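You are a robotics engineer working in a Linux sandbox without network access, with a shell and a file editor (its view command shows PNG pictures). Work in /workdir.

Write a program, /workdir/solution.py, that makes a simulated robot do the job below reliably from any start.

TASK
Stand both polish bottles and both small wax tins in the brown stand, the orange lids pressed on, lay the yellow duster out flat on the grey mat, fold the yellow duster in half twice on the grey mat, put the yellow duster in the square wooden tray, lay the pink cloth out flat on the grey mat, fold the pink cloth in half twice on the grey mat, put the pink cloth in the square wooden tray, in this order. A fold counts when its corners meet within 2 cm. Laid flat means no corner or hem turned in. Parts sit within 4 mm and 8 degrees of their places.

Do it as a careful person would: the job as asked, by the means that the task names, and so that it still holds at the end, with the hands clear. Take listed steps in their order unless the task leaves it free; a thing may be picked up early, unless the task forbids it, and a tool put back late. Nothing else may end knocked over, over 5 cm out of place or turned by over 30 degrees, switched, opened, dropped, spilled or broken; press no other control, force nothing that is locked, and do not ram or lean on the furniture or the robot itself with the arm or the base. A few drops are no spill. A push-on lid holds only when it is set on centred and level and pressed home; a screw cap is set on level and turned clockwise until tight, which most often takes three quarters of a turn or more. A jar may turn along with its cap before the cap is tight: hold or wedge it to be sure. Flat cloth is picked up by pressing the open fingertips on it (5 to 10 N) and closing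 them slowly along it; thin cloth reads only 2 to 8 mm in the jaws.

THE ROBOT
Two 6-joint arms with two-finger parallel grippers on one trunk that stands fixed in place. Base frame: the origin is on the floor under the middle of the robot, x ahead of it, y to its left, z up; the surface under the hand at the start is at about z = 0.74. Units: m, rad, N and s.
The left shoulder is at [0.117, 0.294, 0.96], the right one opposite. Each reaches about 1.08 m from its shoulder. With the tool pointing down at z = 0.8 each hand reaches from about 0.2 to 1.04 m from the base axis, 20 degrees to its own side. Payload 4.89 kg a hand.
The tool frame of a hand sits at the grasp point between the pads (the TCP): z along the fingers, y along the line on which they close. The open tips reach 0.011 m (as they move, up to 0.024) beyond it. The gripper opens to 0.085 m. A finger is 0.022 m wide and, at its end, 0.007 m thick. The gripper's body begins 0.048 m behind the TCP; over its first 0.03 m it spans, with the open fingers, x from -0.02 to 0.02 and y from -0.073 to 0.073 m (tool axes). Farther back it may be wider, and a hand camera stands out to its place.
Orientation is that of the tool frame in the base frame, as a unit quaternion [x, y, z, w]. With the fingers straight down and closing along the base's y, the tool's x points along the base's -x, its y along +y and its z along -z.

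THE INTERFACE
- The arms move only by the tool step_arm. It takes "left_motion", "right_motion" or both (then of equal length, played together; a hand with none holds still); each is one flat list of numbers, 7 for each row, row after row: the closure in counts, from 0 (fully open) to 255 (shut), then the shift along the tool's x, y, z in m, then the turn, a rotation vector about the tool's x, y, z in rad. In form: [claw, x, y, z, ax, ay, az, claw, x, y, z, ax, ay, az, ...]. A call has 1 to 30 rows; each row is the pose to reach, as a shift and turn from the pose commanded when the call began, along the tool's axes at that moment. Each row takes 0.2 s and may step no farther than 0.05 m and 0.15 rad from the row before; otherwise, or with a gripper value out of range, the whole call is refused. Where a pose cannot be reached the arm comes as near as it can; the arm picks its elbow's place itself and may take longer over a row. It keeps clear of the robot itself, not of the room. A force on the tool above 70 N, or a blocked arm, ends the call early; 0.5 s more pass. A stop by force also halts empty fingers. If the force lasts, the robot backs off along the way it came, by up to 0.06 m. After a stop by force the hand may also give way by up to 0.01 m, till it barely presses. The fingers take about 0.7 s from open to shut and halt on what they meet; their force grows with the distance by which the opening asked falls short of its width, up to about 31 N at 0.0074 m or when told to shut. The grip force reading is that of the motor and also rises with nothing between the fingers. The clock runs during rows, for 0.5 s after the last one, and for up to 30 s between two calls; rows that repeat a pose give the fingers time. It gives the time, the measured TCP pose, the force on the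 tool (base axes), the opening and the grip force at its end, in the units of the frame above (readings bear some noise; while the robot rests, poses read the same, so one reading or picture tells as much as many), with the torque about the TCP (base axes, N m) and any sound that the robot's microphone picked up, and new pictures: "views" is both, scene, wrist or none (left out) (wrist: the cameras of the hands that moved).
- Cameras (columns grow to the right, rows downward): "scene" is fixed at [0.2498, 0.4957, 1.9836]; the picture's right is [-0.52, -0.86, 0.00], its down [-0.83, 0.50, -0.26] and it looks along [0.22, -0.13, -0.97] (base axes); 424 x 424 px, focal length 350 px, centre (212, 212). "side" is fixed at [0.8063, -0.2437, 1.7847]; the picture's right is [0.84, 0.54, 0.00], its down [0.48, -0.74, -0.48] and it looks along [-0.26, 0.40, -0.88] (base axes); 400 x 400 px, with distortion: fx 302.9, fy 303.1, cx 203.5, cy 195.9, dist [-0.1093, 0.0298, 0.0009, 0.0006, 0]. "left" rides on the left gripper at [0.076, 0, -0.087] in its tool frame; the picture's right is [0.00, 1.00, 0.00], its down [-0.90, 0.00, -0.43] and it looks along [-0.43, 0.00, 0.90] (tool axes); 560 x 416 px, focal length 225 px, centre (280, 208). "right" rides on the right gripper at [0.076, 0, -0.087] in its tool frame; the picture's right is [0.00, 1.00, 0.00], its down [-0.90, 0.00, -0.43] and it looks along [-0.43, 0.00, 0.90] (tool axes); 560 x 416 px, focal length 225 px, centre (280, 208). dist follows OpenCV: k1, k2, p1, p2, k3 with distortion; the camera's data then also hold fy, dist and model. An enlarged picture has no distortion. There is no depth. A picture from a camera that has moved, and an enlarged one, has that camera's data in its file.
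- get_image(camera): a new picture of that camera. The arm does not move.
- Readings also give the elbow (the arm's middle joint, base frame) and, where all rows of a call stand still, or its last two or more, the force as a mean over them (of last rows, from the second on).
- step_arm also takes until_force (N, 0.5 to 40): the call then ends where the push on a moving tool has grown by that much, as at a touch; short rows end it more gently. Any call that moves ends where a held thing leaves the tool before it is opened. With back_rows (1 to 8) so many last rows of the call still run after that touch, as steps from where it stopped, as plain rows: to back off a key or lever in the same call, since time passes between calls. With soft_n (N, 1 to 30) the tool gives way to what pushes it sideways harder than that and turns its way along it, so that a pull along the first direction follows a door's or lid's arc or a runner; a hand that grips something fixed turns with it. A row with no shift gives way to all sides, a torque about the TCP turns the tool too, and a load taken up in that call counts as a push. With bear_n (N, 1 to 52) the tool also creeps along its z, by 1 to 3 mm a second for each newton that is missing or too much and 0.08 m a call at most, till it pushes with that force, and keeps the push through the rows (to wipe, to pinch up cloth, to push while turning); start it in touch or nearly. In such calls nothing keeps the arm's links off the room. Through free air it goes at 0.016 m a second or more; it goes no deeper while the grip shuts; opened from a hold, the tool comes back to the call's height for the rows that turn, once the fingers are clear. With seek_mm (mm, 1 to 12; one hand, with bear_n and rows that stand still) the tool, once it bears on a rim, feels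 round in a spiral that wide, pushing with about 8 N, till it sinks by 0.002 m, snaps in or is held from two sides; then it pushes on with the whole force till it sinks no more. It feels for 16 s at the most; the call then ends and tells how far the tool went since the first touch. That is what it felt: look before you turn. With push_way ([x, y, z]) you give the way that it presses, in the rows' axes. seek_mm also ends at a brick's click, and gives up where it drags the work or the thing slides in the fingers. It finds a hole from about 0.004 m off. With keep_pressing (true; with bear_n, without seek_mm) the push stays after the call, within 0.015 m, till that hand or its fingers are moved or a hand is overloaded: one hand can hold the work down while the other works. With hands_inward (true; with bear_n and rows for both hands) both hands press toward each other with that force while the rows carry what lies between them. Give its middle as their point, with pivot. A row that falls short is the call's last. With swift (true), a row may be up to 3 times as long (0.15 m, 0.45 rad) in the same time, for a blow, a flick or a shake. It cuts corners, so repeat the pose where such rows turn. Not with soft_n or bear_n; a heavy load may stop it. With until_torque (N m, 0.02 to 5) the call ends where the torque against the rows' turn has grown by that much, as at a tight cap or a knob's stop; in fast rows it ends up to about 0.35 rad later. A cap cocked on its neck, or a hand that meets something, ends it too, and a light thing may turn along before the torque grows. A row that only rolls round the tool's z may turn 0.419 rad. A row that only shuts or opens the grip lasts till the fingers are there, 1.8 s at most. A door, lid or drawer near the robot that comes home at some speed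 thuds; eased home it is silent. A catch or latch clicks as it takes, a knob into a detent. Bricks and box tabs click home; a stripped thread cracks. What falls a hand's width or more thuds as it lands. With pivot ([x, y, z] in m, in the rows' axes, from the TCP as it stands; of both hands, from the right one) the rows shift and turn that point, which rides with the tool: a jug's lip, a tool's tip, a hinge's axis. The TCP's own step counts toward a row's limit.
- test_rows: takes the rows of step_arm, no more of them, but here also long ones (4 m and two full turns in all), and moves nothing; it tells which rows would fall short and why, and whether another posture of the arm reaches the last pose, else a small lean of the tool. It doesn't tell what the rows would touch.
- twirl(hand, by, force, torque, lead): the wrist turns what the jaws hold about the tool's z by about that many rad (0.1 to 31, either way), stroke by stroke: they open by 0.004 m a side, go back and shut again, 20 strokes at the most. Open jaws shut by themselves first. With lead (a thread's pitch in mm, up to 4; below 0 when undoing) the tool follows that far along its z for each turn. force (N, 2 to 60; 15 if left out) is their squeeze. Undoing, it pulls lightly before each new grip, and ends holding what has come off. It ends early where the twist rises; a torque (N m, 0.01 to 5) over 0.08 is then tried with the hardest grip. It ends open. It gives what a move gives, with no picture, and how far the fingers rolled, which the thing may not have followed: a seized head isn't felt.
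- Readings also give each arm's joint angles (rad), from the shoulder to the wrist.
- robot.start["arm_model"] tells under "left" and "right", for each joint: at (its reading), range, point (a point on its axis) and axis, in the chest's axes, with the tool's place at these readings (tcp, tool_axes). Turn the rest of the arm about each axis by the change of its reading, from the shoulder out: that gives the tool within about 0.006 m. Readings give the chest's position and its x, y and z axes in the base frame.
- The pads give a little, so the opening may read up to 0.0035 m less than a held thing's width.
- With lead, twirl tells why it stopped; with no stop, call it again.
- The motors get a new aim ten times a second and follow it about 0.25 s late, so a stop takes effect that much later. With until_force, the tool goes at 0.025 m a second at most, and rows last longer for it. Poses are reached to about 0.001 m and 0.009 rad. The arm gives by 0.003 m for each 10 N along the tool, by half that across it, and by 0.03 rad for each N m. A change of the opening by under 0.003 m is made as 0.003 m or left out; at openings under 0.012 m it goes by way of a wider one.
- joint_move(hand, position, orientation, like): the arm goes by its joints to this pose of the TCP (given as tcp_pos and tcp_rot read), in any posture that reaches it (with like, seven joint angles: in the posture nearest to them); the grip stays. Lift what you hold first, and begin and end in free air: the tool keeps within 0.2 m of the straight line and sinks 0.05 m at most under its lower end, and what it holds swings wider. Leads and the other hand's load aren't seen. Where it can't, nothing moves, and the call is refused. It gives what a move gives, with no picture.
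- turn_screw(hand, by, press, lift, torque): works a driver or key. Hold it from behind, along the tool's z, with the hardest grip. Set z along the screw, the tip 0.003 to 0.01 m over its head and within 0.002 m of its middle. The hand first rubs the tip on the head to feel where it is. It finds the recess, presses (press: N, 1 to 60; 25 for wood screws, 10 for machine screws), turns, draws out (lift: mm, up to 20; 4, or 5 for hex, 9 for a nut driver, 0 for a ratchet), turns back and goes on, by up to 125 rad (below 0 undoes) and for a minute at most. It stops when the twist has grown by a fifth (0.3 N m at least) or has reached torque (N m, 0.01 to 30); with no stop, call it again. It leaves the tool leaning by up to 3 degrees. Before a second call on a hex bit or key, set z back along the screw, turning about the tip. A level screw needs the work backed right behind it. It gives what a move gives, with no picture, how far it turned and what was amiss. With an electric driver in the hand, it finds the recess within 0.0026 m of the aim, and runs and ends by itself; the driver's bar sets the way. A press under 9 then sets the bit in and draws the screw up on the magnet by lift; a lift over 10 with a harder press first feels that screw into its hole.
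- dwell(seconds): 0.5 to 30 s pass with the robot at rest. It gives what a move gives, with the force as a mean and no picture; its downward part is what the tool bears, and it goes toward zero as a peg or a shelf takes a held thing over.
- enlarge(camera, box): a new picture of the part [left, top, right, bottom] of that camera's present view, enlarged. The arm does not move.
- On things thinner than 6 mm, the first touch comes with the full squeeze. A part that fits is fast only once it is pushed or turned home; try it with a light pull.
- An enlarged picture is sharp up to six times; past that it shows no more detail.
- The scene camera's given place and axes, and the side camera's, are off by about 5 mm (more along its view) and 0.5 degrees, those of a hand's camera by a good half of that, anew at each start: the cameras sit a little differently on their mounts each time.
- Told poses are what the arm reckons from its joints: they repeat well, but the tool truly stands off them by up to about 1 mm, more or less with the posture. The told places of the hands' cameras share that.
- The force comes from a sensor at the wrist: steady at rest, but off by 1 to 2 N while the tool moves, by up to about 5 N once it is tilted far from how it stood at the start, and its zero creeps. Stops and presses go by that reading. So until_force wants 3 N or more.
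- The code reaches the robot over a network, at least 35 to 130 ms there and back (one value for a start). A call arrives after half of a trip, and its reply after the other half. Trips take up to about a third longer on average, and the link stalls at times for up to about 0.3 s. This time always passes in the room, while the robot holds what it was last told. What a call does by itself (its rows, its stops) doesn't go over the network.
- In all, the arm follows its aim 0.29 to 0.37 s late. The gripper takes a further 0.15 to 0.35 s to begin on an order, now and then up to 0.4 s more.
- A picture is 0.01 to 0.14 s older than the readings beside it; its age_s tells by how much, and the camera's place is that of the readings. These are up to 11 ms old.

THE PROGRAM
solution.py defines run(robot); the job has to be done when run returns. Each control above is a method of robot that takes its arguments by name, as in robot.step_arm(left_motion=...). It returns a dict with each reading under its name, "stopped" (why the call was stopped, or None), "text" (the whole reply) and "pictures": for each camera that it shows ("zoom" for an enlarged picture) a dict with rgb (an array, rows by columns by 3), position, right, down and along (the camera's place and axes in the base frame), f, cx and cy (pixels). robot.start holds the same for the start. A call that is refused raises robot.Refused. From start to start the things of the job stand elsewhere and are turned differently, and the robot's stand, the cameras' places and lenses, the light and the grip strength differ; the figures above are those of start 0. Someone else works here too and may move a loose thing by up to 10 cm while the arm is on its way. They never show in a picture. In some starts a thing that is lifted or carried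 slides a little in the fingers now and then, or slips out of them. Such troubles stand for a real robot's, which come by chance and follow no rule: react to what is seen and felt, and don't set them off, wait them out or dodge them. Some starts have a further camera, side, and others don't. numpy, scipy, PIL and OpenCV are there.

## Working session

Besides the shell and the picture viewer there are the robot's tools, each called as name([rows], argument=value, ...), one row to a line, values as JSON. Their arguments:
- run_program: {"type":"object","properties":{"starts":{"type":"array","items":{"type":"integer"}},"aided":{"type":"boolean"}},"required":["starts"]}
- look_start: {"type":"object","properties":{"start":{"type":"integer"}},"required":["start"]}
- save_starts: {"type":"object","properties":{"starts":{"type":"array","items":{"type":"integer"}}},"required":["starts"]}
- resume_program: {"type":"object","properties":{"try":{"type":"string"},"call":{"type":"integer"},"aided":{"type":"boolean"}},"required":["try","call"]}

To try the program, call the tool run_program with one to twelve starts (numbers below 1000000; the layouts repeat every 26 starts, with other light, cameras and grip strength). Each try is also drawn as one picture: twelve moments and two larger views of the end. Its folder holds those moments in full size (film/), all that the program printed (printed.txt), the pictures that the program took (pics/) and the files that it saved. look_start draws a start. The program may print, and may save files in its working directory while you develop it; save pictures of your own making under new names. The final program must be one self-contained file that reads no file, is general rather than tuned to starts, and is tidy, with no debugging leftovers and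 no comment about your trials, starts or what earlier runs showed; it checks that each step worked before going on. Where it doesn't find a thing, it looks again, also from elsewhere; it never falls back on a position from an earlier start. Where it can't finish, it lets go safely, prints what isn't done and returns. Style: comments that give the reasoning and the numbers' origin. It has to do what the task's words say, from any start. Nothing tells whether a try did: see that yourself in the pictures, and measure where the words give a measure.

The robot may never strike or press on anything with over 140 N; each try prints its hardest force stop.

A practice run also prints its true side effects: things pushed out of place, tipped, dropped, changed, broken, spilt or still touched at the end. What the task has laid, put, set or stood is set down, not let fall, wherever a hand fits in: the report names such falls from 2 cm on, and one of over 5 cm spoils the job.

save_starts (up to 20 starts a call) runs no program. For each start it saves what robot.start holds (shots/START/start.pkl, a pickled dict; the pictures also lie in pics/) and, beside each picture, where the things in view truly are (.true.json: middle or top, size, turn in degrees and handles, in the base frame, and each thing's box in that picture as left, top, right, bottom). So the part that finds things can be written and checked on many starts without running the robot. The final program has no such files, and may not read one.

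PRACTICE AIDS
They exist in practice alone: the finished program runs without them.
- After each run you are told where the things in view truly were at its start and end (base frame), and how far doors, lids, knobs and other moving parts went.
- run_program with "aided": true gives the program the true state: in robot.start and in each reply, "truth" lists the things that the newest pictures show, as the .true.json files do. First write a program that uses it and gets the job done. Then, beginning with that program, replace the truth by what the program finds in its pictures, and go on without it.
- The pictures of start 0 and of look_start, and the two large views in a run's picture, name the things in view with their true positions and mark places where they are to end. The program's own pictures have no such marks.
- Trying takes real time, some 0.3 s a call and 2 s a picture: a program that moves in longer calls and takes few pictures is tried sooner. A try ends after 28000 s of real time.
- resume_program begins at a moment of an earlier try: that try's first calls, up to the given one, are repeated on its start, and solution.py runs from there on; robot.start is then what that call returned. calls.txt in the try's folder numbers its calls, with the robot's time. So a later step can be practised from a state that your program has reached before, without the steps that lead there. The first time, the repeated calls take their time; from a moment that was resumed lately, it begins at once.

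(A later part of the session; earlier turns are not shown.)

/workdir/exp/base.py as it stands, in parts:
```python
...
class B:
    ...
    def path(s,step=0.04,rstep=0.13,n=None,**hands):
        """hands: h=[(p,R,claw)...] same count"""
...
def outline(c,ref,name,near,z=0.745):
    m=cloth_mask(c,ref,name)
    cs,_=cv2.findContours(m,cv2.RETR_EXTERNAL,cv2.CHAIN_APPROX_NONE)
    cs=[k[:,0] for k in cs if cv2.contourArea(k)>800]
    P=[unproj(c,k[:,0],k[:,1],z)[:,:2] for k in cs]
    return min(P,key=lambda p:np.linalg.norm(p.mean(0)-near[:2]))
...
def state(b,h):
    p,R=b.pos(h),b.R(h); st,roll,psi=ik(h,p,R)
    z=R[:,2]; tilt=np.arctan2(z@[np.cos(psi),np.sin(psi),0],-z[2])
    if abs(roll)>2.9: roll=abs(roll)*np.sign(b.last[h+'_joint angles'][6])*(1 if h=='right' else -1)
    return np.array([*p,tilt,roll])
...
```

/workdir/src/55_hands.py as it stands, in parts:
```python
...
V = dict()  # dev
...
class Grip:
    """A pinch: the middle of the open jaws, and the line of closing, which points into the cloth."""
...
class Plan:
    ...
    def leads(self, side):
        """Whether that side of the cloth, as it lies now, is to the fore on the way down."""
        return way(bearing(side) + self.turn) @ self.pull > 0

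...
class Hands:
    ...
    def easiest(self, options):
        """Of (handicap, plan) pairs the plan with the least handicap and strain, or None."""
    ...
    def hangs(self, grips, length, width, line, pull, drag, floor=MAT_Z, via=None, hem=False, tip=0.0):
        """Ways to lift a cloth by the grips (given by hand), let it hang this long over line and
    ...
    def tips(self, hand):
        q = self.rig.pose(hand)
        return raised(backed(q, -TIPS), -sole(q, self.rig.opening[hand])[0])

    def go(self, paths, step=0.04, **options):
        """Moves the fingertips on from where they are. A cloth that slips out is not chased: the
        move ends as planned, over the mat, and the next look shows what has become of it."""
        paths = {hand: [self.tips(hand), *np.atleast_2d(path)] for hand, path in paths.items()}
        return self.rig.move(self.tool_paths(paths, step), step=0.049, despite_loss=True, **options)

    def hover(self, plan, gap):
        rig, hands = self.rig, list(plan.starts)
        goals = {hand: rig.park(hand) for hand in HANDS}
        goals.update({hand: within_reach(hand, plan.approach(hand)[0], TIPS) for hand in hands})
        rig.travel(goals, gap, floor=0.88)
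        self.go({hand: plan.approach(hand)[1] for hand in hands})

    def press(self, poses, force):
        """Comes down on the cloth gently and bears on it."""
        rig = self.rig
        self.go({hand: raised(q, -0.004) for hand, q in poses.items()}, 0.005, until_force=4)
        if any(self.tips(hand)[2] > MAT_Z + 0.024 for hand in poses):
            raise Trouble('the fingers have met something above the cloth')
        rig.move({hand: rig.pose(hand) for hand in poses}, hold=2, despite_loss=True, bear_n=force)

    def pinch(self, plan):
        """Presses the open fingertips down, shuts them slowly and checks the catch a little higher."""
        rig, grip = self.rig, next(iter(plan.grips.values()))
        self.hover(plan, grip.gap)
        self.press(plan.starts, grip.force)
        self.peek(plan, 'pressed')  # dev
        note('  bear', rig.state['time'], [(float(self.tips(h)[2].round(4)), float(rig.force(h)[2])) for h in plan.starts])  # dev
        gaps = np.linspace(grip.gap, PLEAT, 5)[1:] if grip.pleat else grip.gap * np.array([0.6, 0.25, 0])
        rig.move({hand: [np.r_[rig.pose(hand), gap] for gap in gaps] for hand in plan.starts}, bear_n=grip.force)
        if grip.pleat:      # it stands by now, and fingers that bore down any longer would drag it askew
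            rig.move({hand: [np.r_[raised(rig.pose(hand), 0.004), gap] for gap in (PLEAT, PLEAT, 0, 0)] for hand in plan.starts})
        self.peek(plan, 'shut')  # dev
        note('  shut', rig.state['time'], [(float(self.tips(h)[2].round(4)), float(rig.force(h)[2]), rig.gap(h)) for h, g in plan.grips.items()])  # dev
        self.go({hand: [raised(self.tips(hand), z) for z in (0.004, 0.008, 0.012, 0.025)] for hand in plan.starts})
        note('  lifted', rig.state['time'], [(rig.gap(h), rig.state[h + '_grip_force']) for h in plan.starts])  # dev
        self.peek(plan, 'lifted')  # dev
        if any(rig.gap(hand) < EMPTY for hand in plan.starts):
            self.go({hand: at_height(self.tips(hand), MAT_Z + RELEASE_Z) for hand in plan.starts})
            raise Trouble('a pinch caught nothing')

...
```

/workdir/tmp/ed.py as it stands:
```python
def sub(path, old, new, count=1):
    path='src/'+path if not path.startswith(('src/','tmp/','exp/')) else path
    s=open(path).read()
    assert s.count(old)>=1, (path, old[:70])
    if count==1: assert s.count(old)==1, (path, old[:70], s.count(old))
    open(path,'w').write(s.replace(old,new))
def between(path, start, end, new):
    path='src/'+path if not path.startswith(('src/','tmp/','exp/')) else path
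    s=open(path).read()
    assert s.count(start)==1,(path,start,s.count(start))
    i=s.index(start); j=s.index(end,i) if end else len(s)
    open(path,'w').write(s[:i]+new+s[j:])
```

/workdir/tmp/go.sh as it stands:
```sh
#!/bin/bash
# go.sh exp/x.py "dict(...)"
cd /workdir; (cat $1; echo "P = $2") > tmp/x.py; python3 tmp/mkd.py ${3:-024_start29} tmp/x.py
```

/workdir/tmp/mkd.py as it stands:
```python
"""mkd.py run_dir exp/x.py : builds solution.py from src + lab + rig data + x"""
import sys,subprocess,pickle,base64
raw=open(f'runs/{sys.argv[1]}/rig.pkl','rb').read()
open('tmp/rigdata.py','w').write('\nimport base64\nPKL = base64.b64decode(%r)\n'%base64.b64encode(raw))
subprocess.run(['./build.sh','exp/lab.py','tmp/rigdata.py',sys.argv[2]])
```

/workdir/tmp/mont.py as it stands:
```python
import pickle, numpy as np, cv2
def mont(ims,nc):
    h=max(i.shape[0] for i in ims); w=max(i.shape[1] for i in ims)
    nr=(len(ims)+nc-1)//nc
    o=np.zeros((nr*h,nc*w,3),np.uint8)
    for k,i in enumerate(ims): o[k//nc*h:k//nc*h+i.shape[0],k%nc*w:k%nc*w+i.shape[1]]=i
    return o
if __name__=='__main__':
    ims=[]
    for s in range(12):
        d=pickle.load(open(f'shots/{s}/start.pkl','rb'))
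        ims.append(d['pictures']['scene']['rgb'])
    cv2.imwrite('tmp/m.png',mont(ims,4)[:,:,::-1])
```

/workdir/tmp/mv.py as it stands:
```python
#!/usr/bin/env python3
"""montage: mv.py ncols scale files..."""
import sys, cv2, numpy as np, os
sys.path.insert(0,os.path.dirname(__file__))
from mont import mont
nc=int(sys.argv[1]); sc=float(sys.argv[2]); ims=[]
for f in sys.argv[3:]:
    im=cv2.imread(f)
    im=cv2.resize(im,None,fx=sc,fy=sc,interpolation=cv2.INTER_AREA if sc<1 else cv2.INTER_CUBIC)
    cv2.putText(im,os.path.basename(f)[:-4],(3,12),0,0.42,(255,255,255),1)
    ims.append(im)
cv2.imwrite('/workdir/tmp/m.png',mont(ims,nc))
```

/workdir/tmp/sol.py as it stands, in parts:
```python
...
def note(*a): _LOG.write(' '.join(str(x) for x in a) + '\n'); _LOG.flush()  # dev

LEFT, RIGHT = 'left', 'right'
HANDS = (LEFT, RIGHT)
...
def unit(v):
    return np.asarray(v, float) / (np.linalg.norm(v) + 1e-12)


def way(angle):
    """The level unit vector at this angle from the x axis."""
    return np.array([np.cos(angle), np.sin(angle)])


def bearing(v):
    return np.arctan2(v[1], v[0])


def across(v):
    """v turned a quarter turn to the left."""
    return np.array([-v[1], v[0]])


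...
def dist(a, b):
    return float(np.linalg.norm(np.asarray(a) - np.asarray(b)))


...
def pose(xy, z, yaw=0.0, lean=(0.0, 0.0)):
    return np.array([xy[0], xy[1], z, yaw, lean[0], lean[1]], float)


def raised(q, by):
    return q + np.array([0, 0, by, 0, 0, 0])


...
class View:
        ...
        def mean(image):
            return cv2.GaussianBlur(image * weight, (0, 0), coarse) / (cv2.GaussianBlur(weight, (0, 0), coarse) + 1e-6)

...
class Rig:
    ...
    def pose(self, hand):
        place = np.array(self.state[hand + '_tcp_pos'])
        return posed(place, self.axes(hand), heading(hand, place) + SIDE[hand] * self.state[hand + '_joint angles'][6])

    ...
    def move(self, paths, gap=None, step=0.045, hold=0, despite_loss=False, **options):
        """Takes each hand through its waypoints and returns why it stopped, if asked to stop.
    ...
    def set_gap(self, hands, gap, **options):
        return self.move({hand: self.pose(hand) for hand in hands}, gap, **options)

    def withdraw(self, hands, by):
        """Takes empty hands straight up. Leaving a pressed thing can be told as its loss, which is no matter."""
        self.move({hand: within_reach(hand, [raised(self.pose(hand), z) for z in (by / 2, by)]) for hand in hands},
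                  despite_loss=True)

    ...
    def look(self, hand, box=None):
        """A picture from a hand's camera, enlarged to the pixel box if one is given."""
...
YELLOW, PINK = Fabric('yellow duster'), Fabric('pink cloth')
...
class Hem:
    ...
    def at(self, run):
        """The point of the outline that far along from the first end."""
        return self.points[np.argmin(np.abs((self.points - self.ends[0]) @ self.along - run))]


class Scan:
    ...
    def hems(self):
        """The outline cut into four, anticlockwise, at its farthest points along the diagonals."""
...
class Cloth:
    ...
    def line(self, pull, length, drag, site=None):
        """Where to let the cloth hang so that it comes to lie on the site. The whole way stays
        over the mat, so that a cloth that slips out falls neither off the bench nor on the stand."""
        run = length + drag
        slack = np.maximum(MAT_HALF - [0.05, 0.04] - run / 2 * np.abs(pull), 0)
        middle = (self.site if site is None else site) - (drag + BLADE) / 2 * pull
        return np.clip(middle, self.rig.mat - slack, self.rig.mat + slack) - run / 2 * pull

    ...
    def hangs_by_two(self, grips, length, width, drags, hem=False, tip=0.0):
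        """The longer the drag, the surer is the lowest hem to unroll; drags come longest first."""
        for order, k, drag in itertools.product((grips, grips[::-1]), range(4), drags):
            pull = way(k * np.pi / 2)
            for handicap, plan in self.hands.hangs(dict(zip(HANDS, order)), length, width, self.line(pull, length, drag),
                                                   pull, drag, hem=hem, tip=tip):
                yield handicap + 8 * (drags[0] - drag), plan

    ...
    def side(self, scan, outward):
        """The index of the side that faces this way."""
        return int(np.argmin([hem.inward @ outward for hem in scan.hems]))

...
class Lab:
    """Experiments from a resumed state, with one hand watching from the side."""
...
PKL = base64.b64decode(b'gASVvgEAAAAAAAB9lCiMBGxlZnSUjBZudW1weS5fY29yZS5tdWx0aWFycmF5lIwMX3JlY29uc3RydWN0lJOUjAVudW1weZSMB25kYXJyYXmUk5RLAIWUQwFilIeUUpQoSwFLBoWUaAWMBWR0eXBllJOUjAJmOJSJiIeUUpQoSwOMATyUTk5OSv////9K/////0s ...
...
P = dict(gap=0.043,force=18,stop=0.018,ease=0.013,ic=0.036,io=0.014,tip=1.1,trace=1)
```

View /workdir/tmp/m.png

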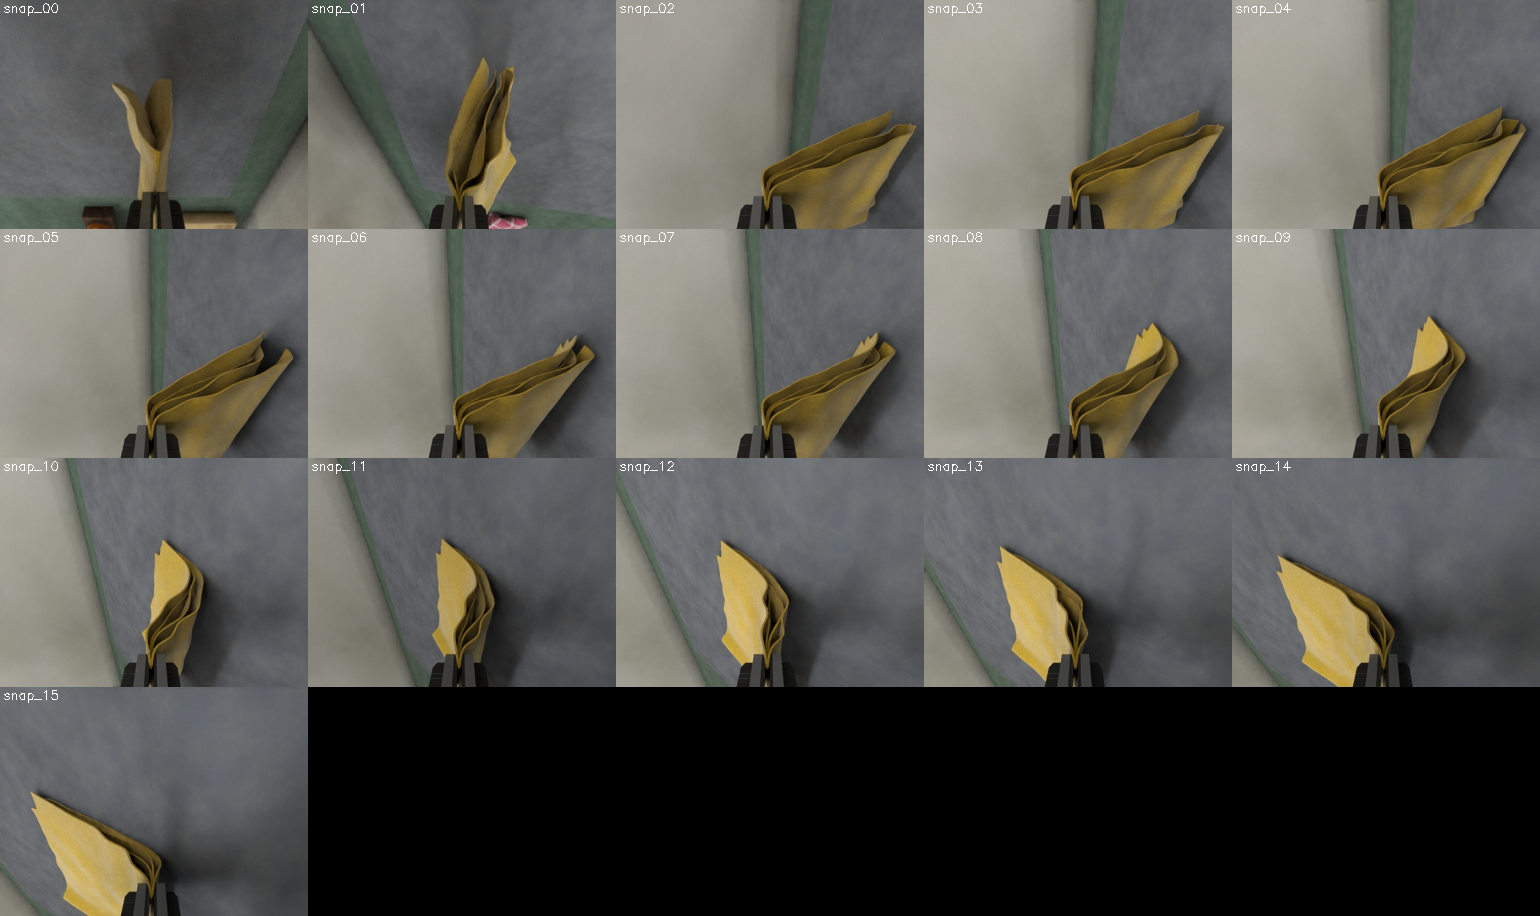

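```bash
cd /workdir
cat > exp/e8.py <<'E'


def run(robot):
    L = Lab(robot, PKL, YELLOW, (0.575, 0.385)); rig, hands, c = L.rig, L.hands, L.c
    V.update(P)
    def truth(h=LEFT):
        im = rig.look(h, [110, 20, 450, 272]).rgb[:, :, ::-1]
        cv2.imwrite('snap_%02d.png' % L.n, im); L.n += 1
        return np.array(next(t for t in rig.truth if t['name'] == c.fabric.name)['own_corners'])
    def tell(tag, plan):
        H = list(plan.starts); t = truth(H[-1])
        mid = np.mean([hands.tips(h)[:3] for h in H], axis=0)
        d = t[:, None] - t
        note('@', tag, rig.state['time'], [rig.gap(h) for h in H], [rig.state[h + '_grip_force'] for h in H], ((t - mid) @ np.array([[*plan.pull, 0], [*across(plan.pull), 0], [0, 0, 1]]).T * 1000).round().astype(int).tolist(), round(np.linalg.norm(d[..., :2], axis=2).max() * 1000), round(np.linalg.norm(d, axis=2).max() * 1000))
    def finish(plan):
        H = list(plan.starts)
        hands.go(plan.up, 0.035); tell('up', plan)
        hands.go({h: plan.down[h][:3] for h in H}, 0.015)
        hands.go({h: plan.down[h][3:] for h in H}, 0.03); tell('laid', plan)
        rig.set_gap(H, 0.04, despite_loss=True); rig.withdraw(H, 0.07)
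        c.place = np.mean([p[-1][:2] for p in plan.down.values()], axis=0) - 0.08 * plan.pull
        return c.scan()
    op, cl = np.array((0.5735, 0.3068)), np.array((0.580, 0.4618))
    closed = unit(cl - op); ax = -across(closed)
    gap, force = P['gap'], P['force']
    grips = [Grip(cl - P['ic'] * closed, ax, gap, force), Grip(op + P['io'] * closed, ax, gap, force)]
    plan = hands.easiest((hc, p) for hc, p in c.hangs_by_two(grips, 0.128, dist(grips[0].xy, grips[1].xy), (0.11,), tip=P['tip']) if p.pull[0] < -0.5)
    note(P)
    hands.hover(plan, gap); hands.press(plan.starts, force)
    rig.move({h: [np.r_[rig.pose(h), g] for g in np.linspace(gap, P['stop'], 7)[1:]] for h in HANDS}, bear_n=force, despite_loss=True)
    rig.move({h: [np.r_[raised(rig.pose(h), P['ease']), g] for g in (P['stop'], P['stop'], P['stop'], 0, 0)] for h in HANDS}, despite_loss=True)
    hands.go({h: [raised(hands.tips(h), z) for z in (0.004, 0.008, 0.012, 0.025)] for h in HANDS})
    scan = finish(plan); ridge = plan.pull
    for kind, tip in P['then']:
        k, j = c.side(scan, ridge), c.side(scan, closed)
        R, C = scan.hems[k], scan.hems[j]
        ridge, closed = -R.inward, -C.inward
        if kind == 'corner':
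            inward = unit(R.inward + C.inward); tipxy = scan.outline[np.argmin(scan.outline @ inward)]
            grip = Grip(tipxy + 0.016 * inward, inward, 0.046, 12)
        else:
            hem = R if kind == 'ridge' else C
            grip = Grip(hem.at(hem.length / 2) + 0.013 * hem.inward, hem.inward, 0.042, 12)
        length = ((scan.outline - grip.xy) @ grip.inward).max() - 0.005
        plan = hands.easiest(o for pull in (way(np.pi), way(-np.pi / 2), way(-0.75 * np.pi)) for o in hands.hangs({RIGHT: grip}, length, 0, c.line(pull, length, 0.07), pull, 0.07, tip=tip) if not o[1].leads(grip.inward))
        note('REHANG', kind, tip, plan.pull.round(2), round(plan.turn, 2), round(length, 3))
        hands.pinch(plan); tell('lifted', plan)
        scan = finish(plan)
        ridge, closed = way(bearing(ridge) + plan.turn), way(bearing(closed) + plan.turn)
E
python3 - <<'E'
import sys; sys.path.insert(0,'tmp')
from ed import *
sub('src/55_hands.py','for hand in plan.starts}, bear_n=grip.force)','for hand in plan.starts},\n                 despite_loss=True, bear_n=grip.force)')
E
tmp/go.sh exp/e8.py "dict(gap=0.043,force=18,stop=0.018,ease=0.013,ic=0.036,io=0.014,tip=1.1,then=[('corner',1.0),('corner',1.0),('closed',1.0),('ridge',1.0)])" 037_start113
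```

```text
(no output)
```

resume_program(try="037_start113", call=267, aided=true)

```text
start 113: the program crashed; ended at 511 s after 27 calls; force stops 0; side effects: none; picture: runs/044_start113/film.png
truly, at the start (base frame, m): small wax tin middle [0.36, 0.072, 0.758], turned 33.0 degrees; polish bottle middle [0.481, 0.022, 0.783], turned -169.0 degrees; small wax tin middle [0.563, 0.095, 0.758], turned -160.0 degrees; polish bottle middle [0.541, -0.034, 0.783], turned -99.0 degrees; orange tin lid middle [0.469, 0.096, 0.747], turned 127.0 degrees; orange tin lid middle [0.432, -0.102, 0.747], turned 65.0 degrees; yellow duster middle [0.475, 0.861, 0.761], its own corners [[0.472, 0.739, 0.743], [0.523, 0.826, 0.741], [0.427, 0.95, 0.755], [0.488, 0.778, 0.763]], 19% lying open; grey mat top [0.655, 0.405, 0.742], turned -90.0 degrees; cloth tray top [0.831, -0.023, 0.747], turned -90.0 degrees; pink cloth middle [0.726, 0.82, 0.763], its own corners [[0.723, 0.935, 0.751], [0.726, 0.842, 0.741], [0.691, 0.797, 0.767], [0.702, 0.894, 0.742]], 24% lying open; brown polish stand middle [0.64, -0.006, 0.755], turned -90.0 degrees; square wooden tray middle [0.831, -0.023, 0.757], turned -90.0 degrees
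truly, at the end (base frame, m): small wax tin middle [0.641, 0.086, 0.772], turned 33.0 degrees; polish bottle middle [0.641, -0.048, 0.797], turned -170.0 degrees; small wax tin middle [0.641, 0.016, 0.772], turned -82.0 degrees; polish bottle middle [0.64, -0.106, 0.797], turned -103.0 degrees; orange tin lid middle [0.642, 0.016, 0.787], turned 125.0 degrees; orange tin lid middle [0.641, 0.086, 0.786], turned 68.0 degrees; yellow duster middle [0.589, 0.357, 0.747], its own corners [[0.652, 0.271, 0.748], [0.645, 0.275, 0.745], [0.66, 0.282, 0.743], [0.663, 0.29, 0.748]], 27% lying open; grey mat top [0.655, 0.405, 0.742], turned -90.0 degrees; cloth tray top [0.831, -0.023, 0.747], turned -90.0 degrees; pink cloth middle [0.726, 0.82, 0.763], its own corners [[0.723, 0.935, 0.751], [0.726, 0.842, 0.741], [0.691, 0.797, 0.767], [0.702, 0.894, 0.742]], 24% lying open; brown polish stand middle [0.64, -0.006, 0.755], turned -90.0 degrees; square wooden tray middle [0.831, -0.023, 0.757], turned -90.0 degrees; orange t-shirt middle [0.605, -0.344, 0.752], its own corners (two of the hem, then the upper outer ends) [[0.411, -0.341, 0.745], [0.407, -0.354, 0.765], [0.559, -0.426, 0.759], [0.554, -0.264, 0.759]], the middle of its top edge [0.715, -0.358, 0.759], 37% lying open
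Traceback (most recent call last):
  File "solution.py", line 2360, in run
    note('REHANG', kind, tip, plan.pull.round(2), round(plan.turn, 2), round(length, 3))
                              ^^^^^^^^^
AttributeError: 'NoneType' object has no attribute 'pull'
```

```bash
cd /workdir && grep -v '^  [bsl]' runs/044_start113/log.txt; cat > tmp/lv.py <<'E'
import sys,glob,cv2,numpy as np
d=glob.glob('runs/%s_*'%sys.argv[1])[0]; n=int(sys.argv[2]) if len(sys.argv)>2 else 6
T=[]
for f in sorted(glob.glob(d+'/snap_*.png')): T.append((f[-6:-4],cv2.resize(cv2.imread(f),(270,200),interpolation=cv2.INTER_AREA)))
for f in sorted(glob.glob(d+'/scan_*.png')):
    im=cv2.imread(f)
    for y in (0,520): T.append((f[-7:-4],im[y+160:y+360,125:395] if len(sys.argv)<4 else cv2.resize(im[y+60:y+460,:],(270,200),interpolation=cv2.INTER_AREA)))
rows=[]
for i in range(0,len(T),n):
    r=[]
    for name,im in T[i:i+n]:
        im=im.copy(); cv2.putText(im,name,(2,12),0,0.45,(255,255,255),1); r.append(im)
    r+=[np.zeros_like(r[0])]*(n-len(r)); rows.append(np.hstack(r))
cv2.imwrite('tmp/m.png',np.vstack(rows))
E
python3 tmp/lv.py 044
```

```text
  plans 12 0.73
{'gap': 0.043, 'force': 18, 'stop': 0.018, 'ease': 0.013, 'ic': 0.036, 'io': 0.014, 'tip': 1.1, 'then': [('corner', 1.0), ('corner', 1.0), ('closed', 1.0), ('ridge', 1.0)]}
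  !! 473.1 ['stopped in row 3 (left hand): the held thing left the tool; the commanded pose is now the measured one']
@ up 483.7 [0.0021, 0.004] [35.3, 14.2] [[-7, 82, -126], [17, 78, -119], [15, 74, -131], [2, 67, -134]] 24 25
@ laid 490.7 [0.0017, 0.0036] [36.1, 13.0] [[-127, 79, -11], [-121, 75, -13], [-136, 68, -15], [-139, 60, -10]] 23 24
scan y 1 510.6 147 area 0.0234 open 0.27 e1 10 e2 24 [0.28, 0.0, 0.0, 0.01] [[0.652, 0.271, 0.748], [0.645, 0.275, 0.745], [0.66, 0.282, 0.743], [0.663, 0.29, 0.748]]
  plans 3 inf
```

```bash
cd /workdir && python3 - <<'E'
import sys; sys.path.insert(0,'tmp')
from ed import *
sub('exp/e8.py','''        plan = hands.easiest(o for pull in (way(np.pi), way(-np.pi / 2), way(-0.75 * np.pi)) for o in hands.hangs({RIGHT: grip}, length, 0, c.line(pull, length, 0.07), pull, 0.07, tip=tip) if not o[1].leads(grip.inward))
''','''        plan = hands.easiest(o for h in HANDS for pull in way(np.arange(8) * np.pi / 4).T for o in hands.hangs({h: grip}, length, 0, c.line(pull, length, 0.07), pull, 0.07, tip=tip) if not o[1].leads(grip.inward))
''')
sub('exp/e8.py',"note('REHANG', kind, tip,","note('REHANG', kind, tip, list(plan.starts),")
E
tmp/go.sh exp/e8.py "dict(gap=0.043,force=18,stop=0.018,ease=0.013,ic=0.036,io=0.014,tip=1.1,then=[('corner',1.0),('corner',1.0),('closed',1.0),('ridge',1.0)])" 037_start113
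```

```text
(no output)
```

resume_program(try="037_start113", call=267, aided=true)

```text
start 113: the program ran to its end; ended at 668 s after 123 calls; force stops 0; side effects: none; picture: runs/045_start113/film.png
truly, at the start (base frame, m): small wax tin middle [0.36, 0.072, 0.758], turned 33.0 degrees; polish bottle middle [0.481, 0.022, 0.783], turned -169.0 degrees; small wax tin middle [0.563, 0.095, 0.758], turned -160.0 degrees; polish bottle middle [0.541, -0.034, 0.783], turned -99.0 degrees; orange tin lid middle [0.469, 0.096, 0.747], turned 127.0 degrees; orange tin lid middle [0.432, -0.102, 0.747], turned 65.0 degrees; yellow duster middle [0.475, 0.861, 0.761], its own corners [[0.472, 0.739, 0.743], [0.523, 0.826, 0.741], [0.427, 0.95, 0.755], [0.488, 0.778, 0.763]], 19% lying open; grey mat top [0.655, 0.405, 0.742], turned -90.0 degrees; cloth tray top [0.831, -0.023, 0.747], turned -90.0 degrees; pink cloth middle [0.726, 0.82, 0.763], its own corners [[0.723, 0.935, 0.751], [0.726, 0.842, 0.741], [0.691, 0.797, 0.767], [0.702, 0.894, 0.742]], 24% lying open; brown polish stand middle [0.64, -0.006, 0.755], turned -90.0 degrees; square wooden tray middle [0.831, -0.023, 0.757], turned -90.0 degrees
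truly, at the end (base frame, m): small wax tin middle [0.641, 0.086, 0.772], turned 33.0 degrees; polish bottle middle [0.641, -0.048, 0.797], turned -170.0 degrees; small wax tin middle [0.641, 0.016, 0.772], turned -82.0 degrees; polish bottle middle [0.64, -0.106, 0.797], turned -103.0 degrees; orange tin lid middle [0.642, 0.016, 0.787], turned 125.0 degrees; orange tin lid middle [0.641, 0.086, 0.786], turned 68.0 degrees; yellow duster middle [0.612, 0.382, 0.753], its own corners [[0.719, 0.298, 0.743], [0.464, 0.33, 0.747], [0.472, 0.354, 0.748], [0.674, 0.312, 0.743]], 35% lying open; grey mat top [0.655, 0.405, 0.742], turned -90.0 degrees; cloth tray top [0.831, -0.023, 0.747], turned -90.0 degrees; pink cloth middle [0.726, 0.82, 0.763], its own corners [[0.723, 0.935, 0.751], [0.726, 0.842, 0.741], [0.691, 0.797, 0.767], [0.702, 0.894, 0.742]], 24% lying open; brown polish stand middle [0.64, -0.006, 0.755], turned -90.0 degrees; square wooden tray middle [0.831, -0.023, 0.757], turned -90.0 degrees; orange t-shirt middle [0.605, -0.344, 0.752], its own corners (two of the hem, then the upper outer ends) [[0.411, -0.341, 0.745], [0.407, -0.354, 0.765], [0.559, -0.426, 0.759], [0.554, -0.264, 0.759]], the middle of its top edge [0.715, -0.358, 0.759], 37% lying open
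```

```bash
cd /workdir && grep -v '^  [bsl]' runs/045_start113/log.txt; python3 tmp/lv.py 045
```

```text
  plans 12 0.73
{'gap': 0.043, 'force': 18, 'stop': 0.018, 'ease': 0.013, 'ic': 0.036, 'io': 0.014, 'tip': 1.1, 'then': [('corner', 1.0), ('corner', 1.0), ('closed', 1.0), ('ridge', 1.0)]}
  !! 474.1 ['stopped in row 3 (left hand): the held thing left the tool; the commanded pose is now the measured one']
@ up 484.7 [0.0021, 0.004] [35.3, 4.9] [[4, 80, -126], [17, 78, -119], [21, 73, -131], [7, 67, -134]] 18 21
@ laid 491.7 [0.0017, 0.004] [36.1, 3.7] [[-127, 78, -9], [-122, 74, -11], [-136, 67, -14], [-139, 58, -11]] 23 23
scan y 1 511.4 151 area 0.0234 open 0.27 e1 10 e2 24 [0.14, 0.0, 0.0, 0.01, 0.01] [[0.651, 0.272, 0.748], [0.646, 0.276, 0.746], [0.66, 0.283, 0.743], [0.664, 0.292, 0.746]]
  plans 26 0.07
REHANG corner 1.0 ['left'] [-0.71  0.71] 0.08 0.191
@ lifted 524.6 [0.0032] [35.2] [[-172, 20, -17], [-170, 22, -19], [-174, 7, -23], [-170, -2, -20]] 24 24
@ up 528.9 [0.0032] [35.7] [[20, 26, -172], [17, 53, -179], [32, 32, -183], [21, 16, -179]] 37 37
@ laid 535.5 [0.0032] [36.0] [[-157, 52, -7], [-167, 78, -4], [-177, 31, -14], [-175, 3, -9]] 75 75
scan y 2 549.4 277 area 0.0233 open 0.27 e1 28 e2 75 [0.99, 0.0, 0.0, 0.0, 0.01, 0.0] [[0.592, 0.262, 0.751], [0.581, 0.237, 0.753], [0.621, 0.263, 0.743], [0.639, 0.284, 0.748]]
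  plans 21 0.13
REHANG corner 1.0 ['left'] [0. 1.] -0.76 0.177
@ lifted 562.2 [0.0032] [36.2] [[-137, -75, -14], [-164, -63, -13], [-137, -103, -23], [-114, -121, -20]] 77 77
@ up 566.4 [0.0032] [35.7] [[-8, 24, -161], [-5, 68, -172], [24, 40, -180], [4, 1, -177]] 68 68
@ laid 572.8 [0.0032] [35.5] [[-155, 3, -12], [-151, 107, -1], [-172, 61, -15], [-170, 9, -15]] 104 105
scan y 3 586.1 402 area 0.0217 open 0.25 e1 53 e2 107 [0.51, 0.0, 0.01, 0.0, 0.63] [[0.576, 0.286, 0.745], [0.47, 0.292, 0.756], [0.517, 0.27, 0.743], [0.569, 0.273, 0.743]]
  plans 15 0.09
REHANG closed 1.0 ['left'] [0.71 0.71] 0.16 0.18
@ lifted 599.1 [0.0021] [22.1] [[-95, -78, -22], [-176, 16, -12], [-161, -33, -24], [-115, -77, -24]] 124 125
@ up 603.3 [0.0021] [22.1] [[-7, -34, -125], [-45, 29, -182], [-11, 66, -223], [13, -33, -164]] 102 140
@ laid 609.7 [0.0021] [21.2] [[-152, -13, -13], [-225, 46, -15], [-217, 57, -15], [-116, -26, -15]] 131 131
scan y 4 623.4 494 area 0.0206 open 0.24 e1 39 e2 132 [0.0, 0.0, 0.0, 0.0, 0.0, 0.37] [[0.537, 0.289, 0.743], [0.443, 0.279, 0.743], [0.441, 0.293, 0.743], [0.572, 0.306, 0.743]]
  plans 29 0.16
REHANG ridge 1.0 ['left'] [-1.  0.] -0.11 0.198
@ lifted 641.7 [0.0032] [13.3] [[-76, 17, -22], [0, 13, 17], [0, 2, 6], [-115, -3, -22]] 116 122
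@ up 646.1 [0.0032] [13.7] [[-25, 43, -256], [1, 13, 17], [0, 2, 6], [-16, 27, -251]] 48 276
@ laid 652.9 [0.0032] [13.5] [[-230, 52, -14], [6, 12, 18], [2, 2, 7], [-185, 38, -14]] 239 241
scan y 5 668.1 599 area 0.0301 open 0.35 e1 47 e2 257 [0.0, 0.0, 0.0, 0.1] [[0.719, 0.298, 0.743], [0.464, 0.33, 0.747], [0.472, 0.354, 0.748], [0.674, 0.312, 0.743]]
```

View /workdir/tmp/m.png

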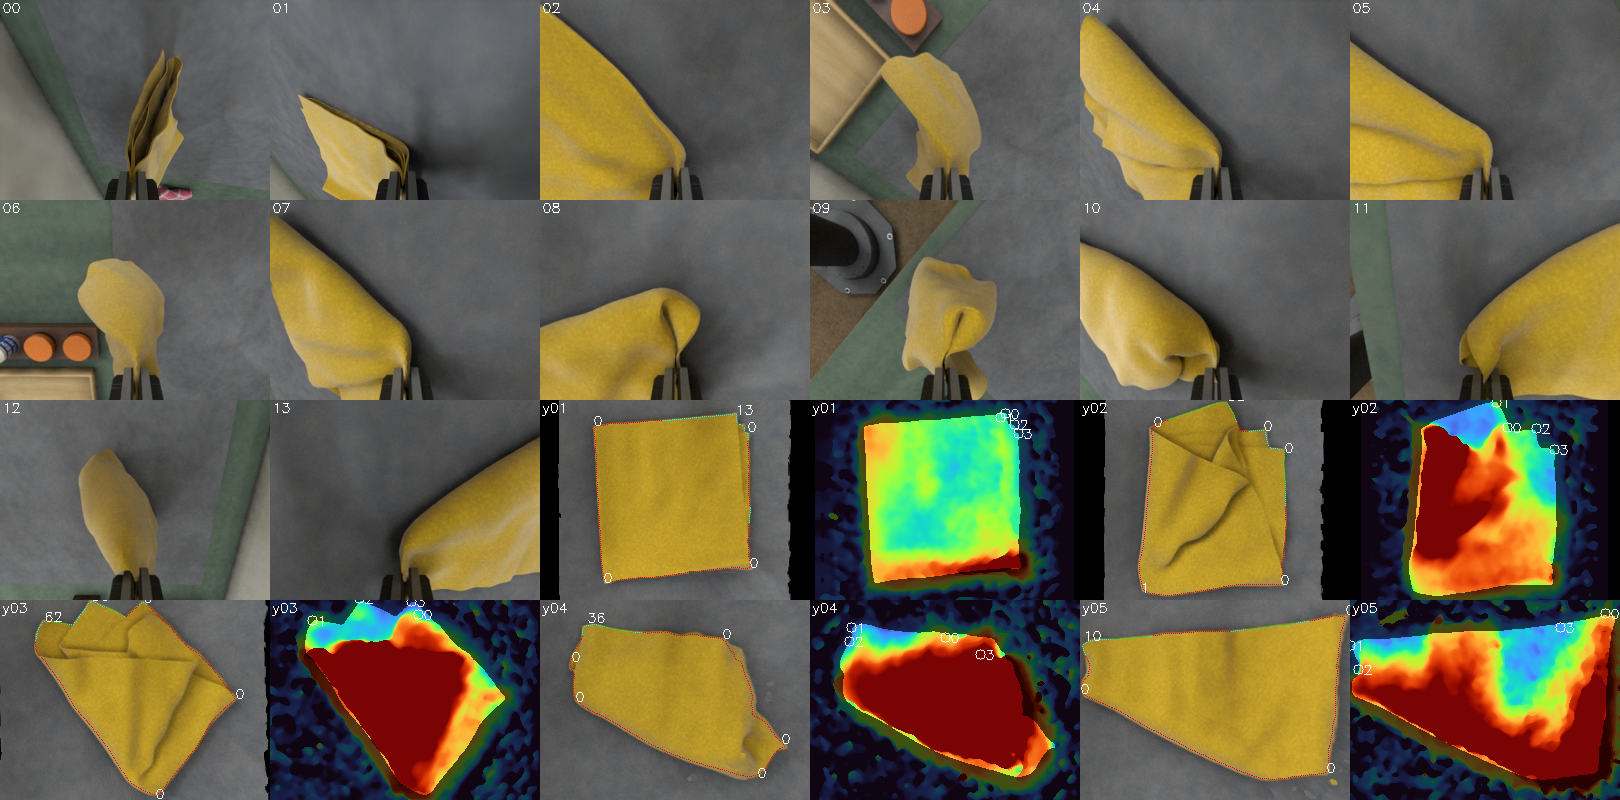

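```bash
cd /workdir
cat > exp/e9.py <<'E'


def run(robot):
    L = Lab(robot, PKL, YELLOW, (0.575, 0.385)); rig, hands, c = L.rig, L.hands, L.c
    V.update(P)
    def truth(h=LEFT):
        im = rig.look(h, [170, 110, 390, 273]).rgb[:, :, ::-1]
        cv2.imwrite('snap_%02d.png' % L.n, im); L.n += 1
        return np.array(next(t for t in rig.truth if t['name'] == c.fabric.name)['own_corners'])
    def tell(tag, plan, both=False):
        H = list(plan.starts)
        if both: truth(H[0])
        t = truth(H[-1])
        mid = np.mean([hands.tips(h)[:3] for h in H], axis=0)
        d = t[:, None] - t
        note('@', tag, rig.state['time'], [rig.gap(h) for h in H], [rig.state[h + '_grip_force'] for h in H], [round(float(hands.tips(h)[2]), 4) for h in H], ((t - mid) @ np.array([[*plan.pull, 0], [*across(plan.pull), 0], [0, 0, 1]]).T * 1000).round().astype(int).tolist(), round(np.linalg.norm(d[..., :2], axis=2).max() * 1000), round(np.linalg.norm(d, axis=2).max() * 1000))
    op, cl = np.array((0.5735, 0.3068)), np.array((0.580, 0.4618))
    closed = unit(cl - op); ax = -across(closed)
    gap, force = P['gap'], P['force']
    off = P.get('off', 0) * ax
    grips = [Grip(cl - P['ic'] * closed + off, ax, gap, force), Grip(op + P['io'] * closed + off, ax, gap, force)]
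    plan = hands.easiest((hc, p) for hc, p in c.hangs_by_two(grips, 0.128, dist(grips[0].xy, grips[1].xy), (0.11,), tip=P['tip']) if p.pull[0] < -0.5)
    note(P)
    hands.hover(plan, gap); hands.press(plan.starts, force)
    rig.move({h: [np.r_[rig.pose(h), g] for g in np.linspace(gap, P['stop'], 7)[1:]] for h in HANDS}, bear_n=force, despite_loss=True)
    if P.get('soft'):
        rig.move({h: rig.pose(h) for h in HANDS}, hold=5, bear_n=P['soft'], despite_loss=True)
    tell('tent', plan, True)
    if P.get('ease'):
        rig.move({h: raised(rig.pose(h), P['ease']) for h in HANDS}, hold=1, despite_loss=True)
        rig.set_gap(HANDS, 0.0, hold=1, despite_loss=True)
    else:
        rig.set_gap(HANDS, 0.0, hold=1, despite_loss=True, bear_n=P.get('soft', force))
    tell('shut', plan, True)
    hands.go({h: [raised(hands.tips(h), z) for z in (0.004, 0.008, 0.012, 0.025)] for h in HANDS})
    hands.go(plan.up, 0.035); tell('up', plan)
    hands.go({h: plan.down[h][:3] for h in HANDS}, 0.015)
    hands.go({h: plan.down[h][3:] for h in HANDS}, 0.03); tell('laid', plan)
    rig.set_gap(HANDS, 0.04, despite_loss=True); rig.withdraw(HANDS, 0.07)
E
tmp/go.sh exp/e9.py "dict(gap=0.043,force=18,stop=0.021,soft=2,ic=0.036,io=0.014,tip=1.1)" 037_start113
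```

```text
(no output)
```

resume_program(try="037_start113", call=267, aided=true)

```text
start 113: the program ran to its end; ended at 492 s after 19 calls; force stops 0; side effects: none; picture: runs/046_start113/film.png
truly, at the start (base frame, m): small wax tin middle [0.36, 0.072, 0.758], turned 33.0 degrees; polish bottle middle [0.481, 0.022, 0.783], turned -169.0 degrees; small wax tin middle [0.563, 0.095, 0.758], turned -160.0 degrees; polish bottle middle [0.541, -0.034, 0.783], turned -99.0 degrees; orange tin lid middle [0.469, 0.096, 0.747], turned 127.0 degrees; orange tin lid middle [0.432, -0.102, 0.747], turned 65.0 degrees; yellow duster middle [0.475, 0.861, 0.761], its own corners [[0.472, 0.739, 0.743], [0.523, 0.826, 0.741], [0.427, 0.95, 0.755], [0.488, 0.778, 0.763]], 19% lying open; grey mat top [0.655, 0.405, 0.742], turned -90.0 degrees; cloth tray top [0.831, -0.023, 0.747], turned -90.0 degrees; pink cloth middle [0.726, 0.82, 0.763], its own corners [[0.723, 0.935, 0.751], [0.726, 0.842, 0.741], [0.691, 0.797, 0.767], [0.702, 0.894, 0.742]], 24% lying open; brown polish stand middle [0.64, -0.006, 0.755], turned -90.0 degrees; square wooden tray middle [0.831, -0.023, 0.757], turned -90.0 degrees
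truly, at the end (base frame, m): small wax tin middle [0.641, 0.086, 0.772], turned 33.0 degrees; polish bottle middle [0.641, -0.048, 0.797], turned -170.0 degrees; small wax tin middle [0.641, 0.016, 0.772], turned -82.0 degrees; polish bottle middle [0.64, -0.106, 0.797], turned -103.0 degrees; orange tin lid middle [0.642, 0.016, 0.787], turned 125.0 degrees; orange tin lid middle [0.641, 0.086, 0.786], turned 68.0 degrees; yellow duster middle [0.584, 0.361, 0.747], its own corners [[0.653, 0.279, 0.747], [0.644, 0.284, 0.745], [0.657, 0.289, 0.743], [0.662, 0.297, 0.747]], 27% lying open; grey mat top [0.655, 0.405, 0.742], turned -90.0 degrees; cloth tray top [0.831, -0.023, 0.747], turned -90.0 degrees; pink cloth middle [0.726, 0.82, 0.763], its own corners [[0.723, 0.935, 0.751], [0.726, 0.842, 0.741], [0.691, 0.797, 0.767], [0.702, 0.894, 0.742]], 24% lying open; brown polish stand middle [0.64, -0.006, 0.755], turned -90.0 degrees
```

```bash
cd /workdir && cat runs/046_start113/log.txt; tmp/go.sh exp/e9.py "dict(gap=0.040,force=10,stop=0.010,ic=0.036,io=0.014,tip=1.1)" 037_start113
```

```text
  plans 12 0.73
{'gap': 0.043, 'force': 18, 'stop': 0.021, 'soft': 2, 'ic': 0.036, 'io': 0.014, 'tip': 1.1}
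@ tent 474.6 [0.0195, 0.0191] [0.0, 0.1] [0.7437, 0.7418] [[-138, 68, 2], [134, 58, 2], [141, 51, 2], [-135, 59, 0]] 280 280
@ shut 476.9 [0.0032, 0.0044] [36.1, 35.8] [0.7439, 0.7427] [[-133, 69, 2], [128, 60, 2], [136, 54, 4], [-131, 58, 0]] 269 269
@ up 481.7 [0.0032, 0.004] [36.4, 35.9] [0.9285, 0.9285] [[-4, 73, -122], [11, 67, -116], [18, 63, -126], [4, 57, -128]] 24 24
@ laid 488.6 [0.0032, 0.004] [35.7, 34.1] [0.7572, 0.7582] [[-128, 70, -11], [-120, 66, -13], [-133, 60, -15], [-137, 52, -11]] 22 22
```

resume_program(try="037_start113", call=267, aided=true)

```text
start 113: the program ran to its end; ended at 489 s after 18 calls; force stops 0; side effects: none; picture: runs/047_start113/film.png
truly, at the start (base frame, m): small wax tin middle [0.36, 0.072, 0.758], turned 33.0 degrees; polish bottle middle [0.481, 0.022, 0.783], turned -169.0 degrees; small wax tin middle [0.563, 0.095, 0.758], turned -160.0 degrees; polish bottle middle [0.541, -0.034, 0.783], turned -99.0 degrees; orange tin lid middle [0.469, 0.096, 0.747], turned 127.0 degrees; orange tin lid middle [0.432, -0.102, 0.747], turned 65.0 degrees; yellow duster middle [0.475, 0.861, 0.761], its own corners [[0.472, 0.739, 0.743], [0.523, 0.826, 0.741], [0.427, 0.95, 0.755], [0.488, 0.778, 0.763]], 19% lying open; grey mat top [0.655, 0.405, 0.742], turned -90.0 degrees; cloth tray top [0.831, -0.023, 0.747], turned -90.0 degrees; pink cloth middle [0.726, 0.82, 0.763], its own corners [[0.723, 0.935, 0.751], [0.726, 0.842, 0.741], [0.691, 0.797, 0.767], [0.702, 0.894, 0.742]], 24% lying open; brown polish stand middle [0.64, -0.006, 0.755], turned -90.0 degrees; square wooden tray middle [0.831, -0.023, 0.757], turned -90.0 degrees
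truly, at the end (base frame, m): small wax tin middle [0.641, 0.086, 0.772], turned 33.0 degrees; polish bottle middle [0.641, -0.048, 0.797], turned -170.0 degrees; small wax tin middle [0.641, 0.016, 0.772], turned -82.0 degrees; polish bottle middle [0.64, -0.106, 0.797], turned -103.0 degrees; orange tin lid middle [0.642, 0.016, 0.787], turned 125.0 degrees; orange tin lid middle [0.641, 0.086, 0.786], turned 68.0 degrees; yellow duster middle [0.577, 0.364, 0.747], its own corners [[0.644, 0.28, 0.747], [0.639, 0.289, 0.744], [0.648, 0.292, 0.743], [0.652, 0.299, 0.748]], 26% lying open; grey mat top [0.655, 0.405, 0.742], turned -90.0 degrees; cloth tray top [0.831, -0.023, 0.747], turned -90.0 degrees; pink cloth middle [0.726, 0.82, 0.763], its own corners [[0.723, 0.935, 0.751], [0.726, 0.842, 0.741], [0.691, 0.797, 0.767], [0.702, 0.894, 0.742]], 24% lying open; brown polish stand middle [0.64, -0.006, 0.755], turned -90.0 degrees
```

```bash
cd /workdir && cat runs/047_start113/log.txt; python3 tmp/mv.py 6 0.48 runs/04[67]_start113/snap_*.png
```

```text
  plans 12 0.73
{'gap': 0.04, 'force': 10, 'stop': 0.01, 'ic': 0.036, 'io': 0.014, 'tip': 1.1}
@ tent 472.2 [0.0097, 0.0084] [2.4, 3.5] [0.7429, 0.7418] [[-133, 68, 3], [131, 57, 3], [138, 50, 4], [-130, 59, 1]] 272 272
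@ shut 474.5 [0.0032, 0.0048] [36.1, 27.4] [0.7429, 0.7421] [[-133, 68, 3], [128, 53, 3], [135, 47, 4], [-130, 58, 1]] 269 269
@ up 479.1 [0.0032, 0.0044] [36.1, 26.3] [0.9305, 0.9309] [[-3, 71, -124], [20, 56, -118], [24, 48, -127], [8, 54, -130]] 35 36
@ laid 486.1 [0.0032, 0.004] [35.8, 24.7] [0.7573, 0.7579] [[-120, 68, -12], [-114, 59, -14], [-124, 57, -15], [-128, 49, -10]] 21 21
```

View /workdir/tmp/m.png

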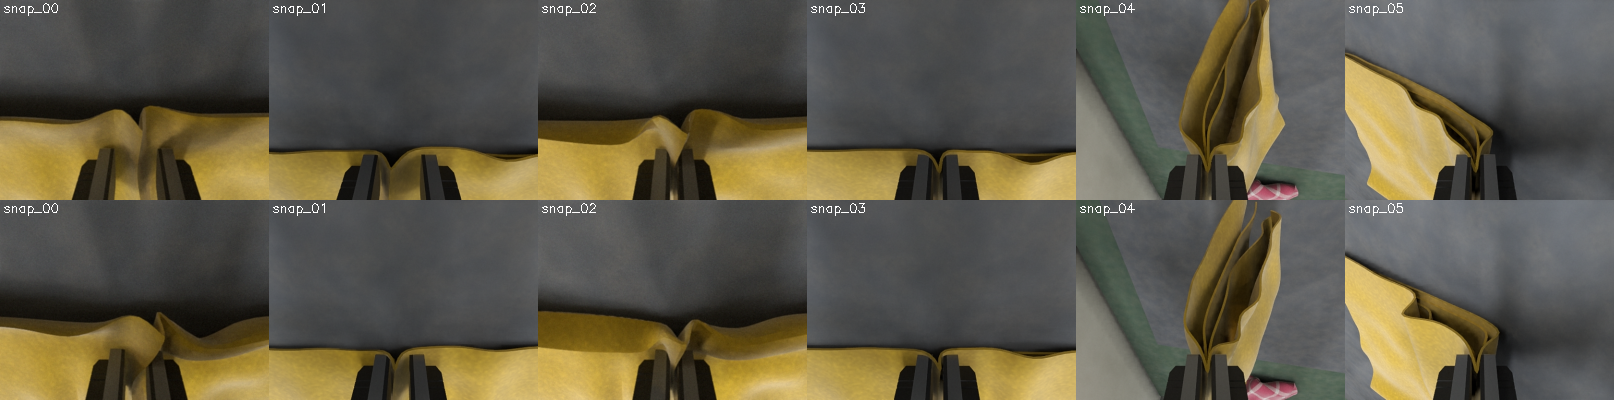

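```bash
cd /workdir
tail -3 runs/047_start113/calls.txt | cut -c1-200; cat > exp/f1.py <<'E'


def run(robot):
    L = Lab(robot, PKL, YELLOW, (0.577, 0.364)); rig, hands, c = L.rig, L.hands, L.c
    V.update(P)
    def truth(h=LEFT):
        im = rig.look(h, [110, 20, 450, 272]).rgb[:, :, ::-1]
        cv2.imwrite('snap_%02d.png' % L.n, im); L.n += 1
        return np.array(next(t for t in rig.truth if t['name'] == c.fabric.name)['own_corners'])
    def tell(tag, plan):
        H = list(plan.starts); t = truth(H[-1])
        mid = np.mean([hands.tips(h)[:3] for h in H], axis=0)
        d = t[:, None] - t
        note('@', tag, rig.state['time'], [rig.gap(h) for h in H], [rig.state[h + '_grip_force'] for h in H], ((t - mid) @ np.array([[*plan.pull, 0], [*across(plan.pull), 0], [0, 0, 1]]).T * 1000).round().astype(int).tolist(), round(np.linalg.norm(d[..., :2], axis=2).max() * 1000), round(np.linalg.norm(d, axis=2).max() * 1000))
    def finish(plan):
        H = list(plan.starts)
        hands.go(plan.up, 0.035); tell('up', plan)
        hands.go({h: plan.down[h][:3] for h in H}, 0.015)
        hands.go({h: plan.down[h][3:] for h in H}, 0.03); tell('laid', plan)
        rig.set_gap(H, 0.04, despite_loss=True); rig.withdraw(H, 0.07)
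        c.place = np.mean([p[-1][:2] for p in plan.down.values()], axis=0) - 0.08 * plan.pull
        return c.scan()
    scan = c.scan(); ridge, closed = way(np.pi), way(np.pi / 2); note(P)
    for kind, tip, drag in P['then']:
        k, j = c.side(scan, ridge), c.side(scan, closed)
        R, C = scan.hems[k], scan.hems[j]
        ridge, closed = -R.inward, -C.inward
        hem = R if kind == 'ridge' else C
        grip = Grip(hem.at(hem.length / 2) + P.get('inset', 0.013) * hem.inward, hem.inward, P.get('gap', 0.042), P.get('force', 10))
        length = ((scan.outline - hem.middle) @ hem.inward).max() - 0.015
        plan = hands.easiest((o[0] + abs(o[1].turn), o[1]) for h in HANDS for pull in way(np.arange(8) * np.pi / 4).T for o in hands.hangs({h: grip}, length, 0, c.line(pull, length, drag), pull, drag, tip=tip) if not o[1].leads(grip.inward))
        note('REHANG', kind, tip, list(plan.starts), plan.pull.round(2), round(plan.turn, 2), round(length, 3))
        hands.pinch(plan); tell('lifted', plan)
        scan = finish(plan)
        ridge, closed = way(bearing(ridge) + plan.turn), way(bearing(closed) + plan.turn)
E
tmp/go.sh exp/f1.py "dict(then=[('ridge',1.0,0.04),('ridge',0.0,0.04)])" 037_start113
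```

```text
283 486.1 s enlarge
284 487.7 s step_arm
285 488.8 s step_arm
```

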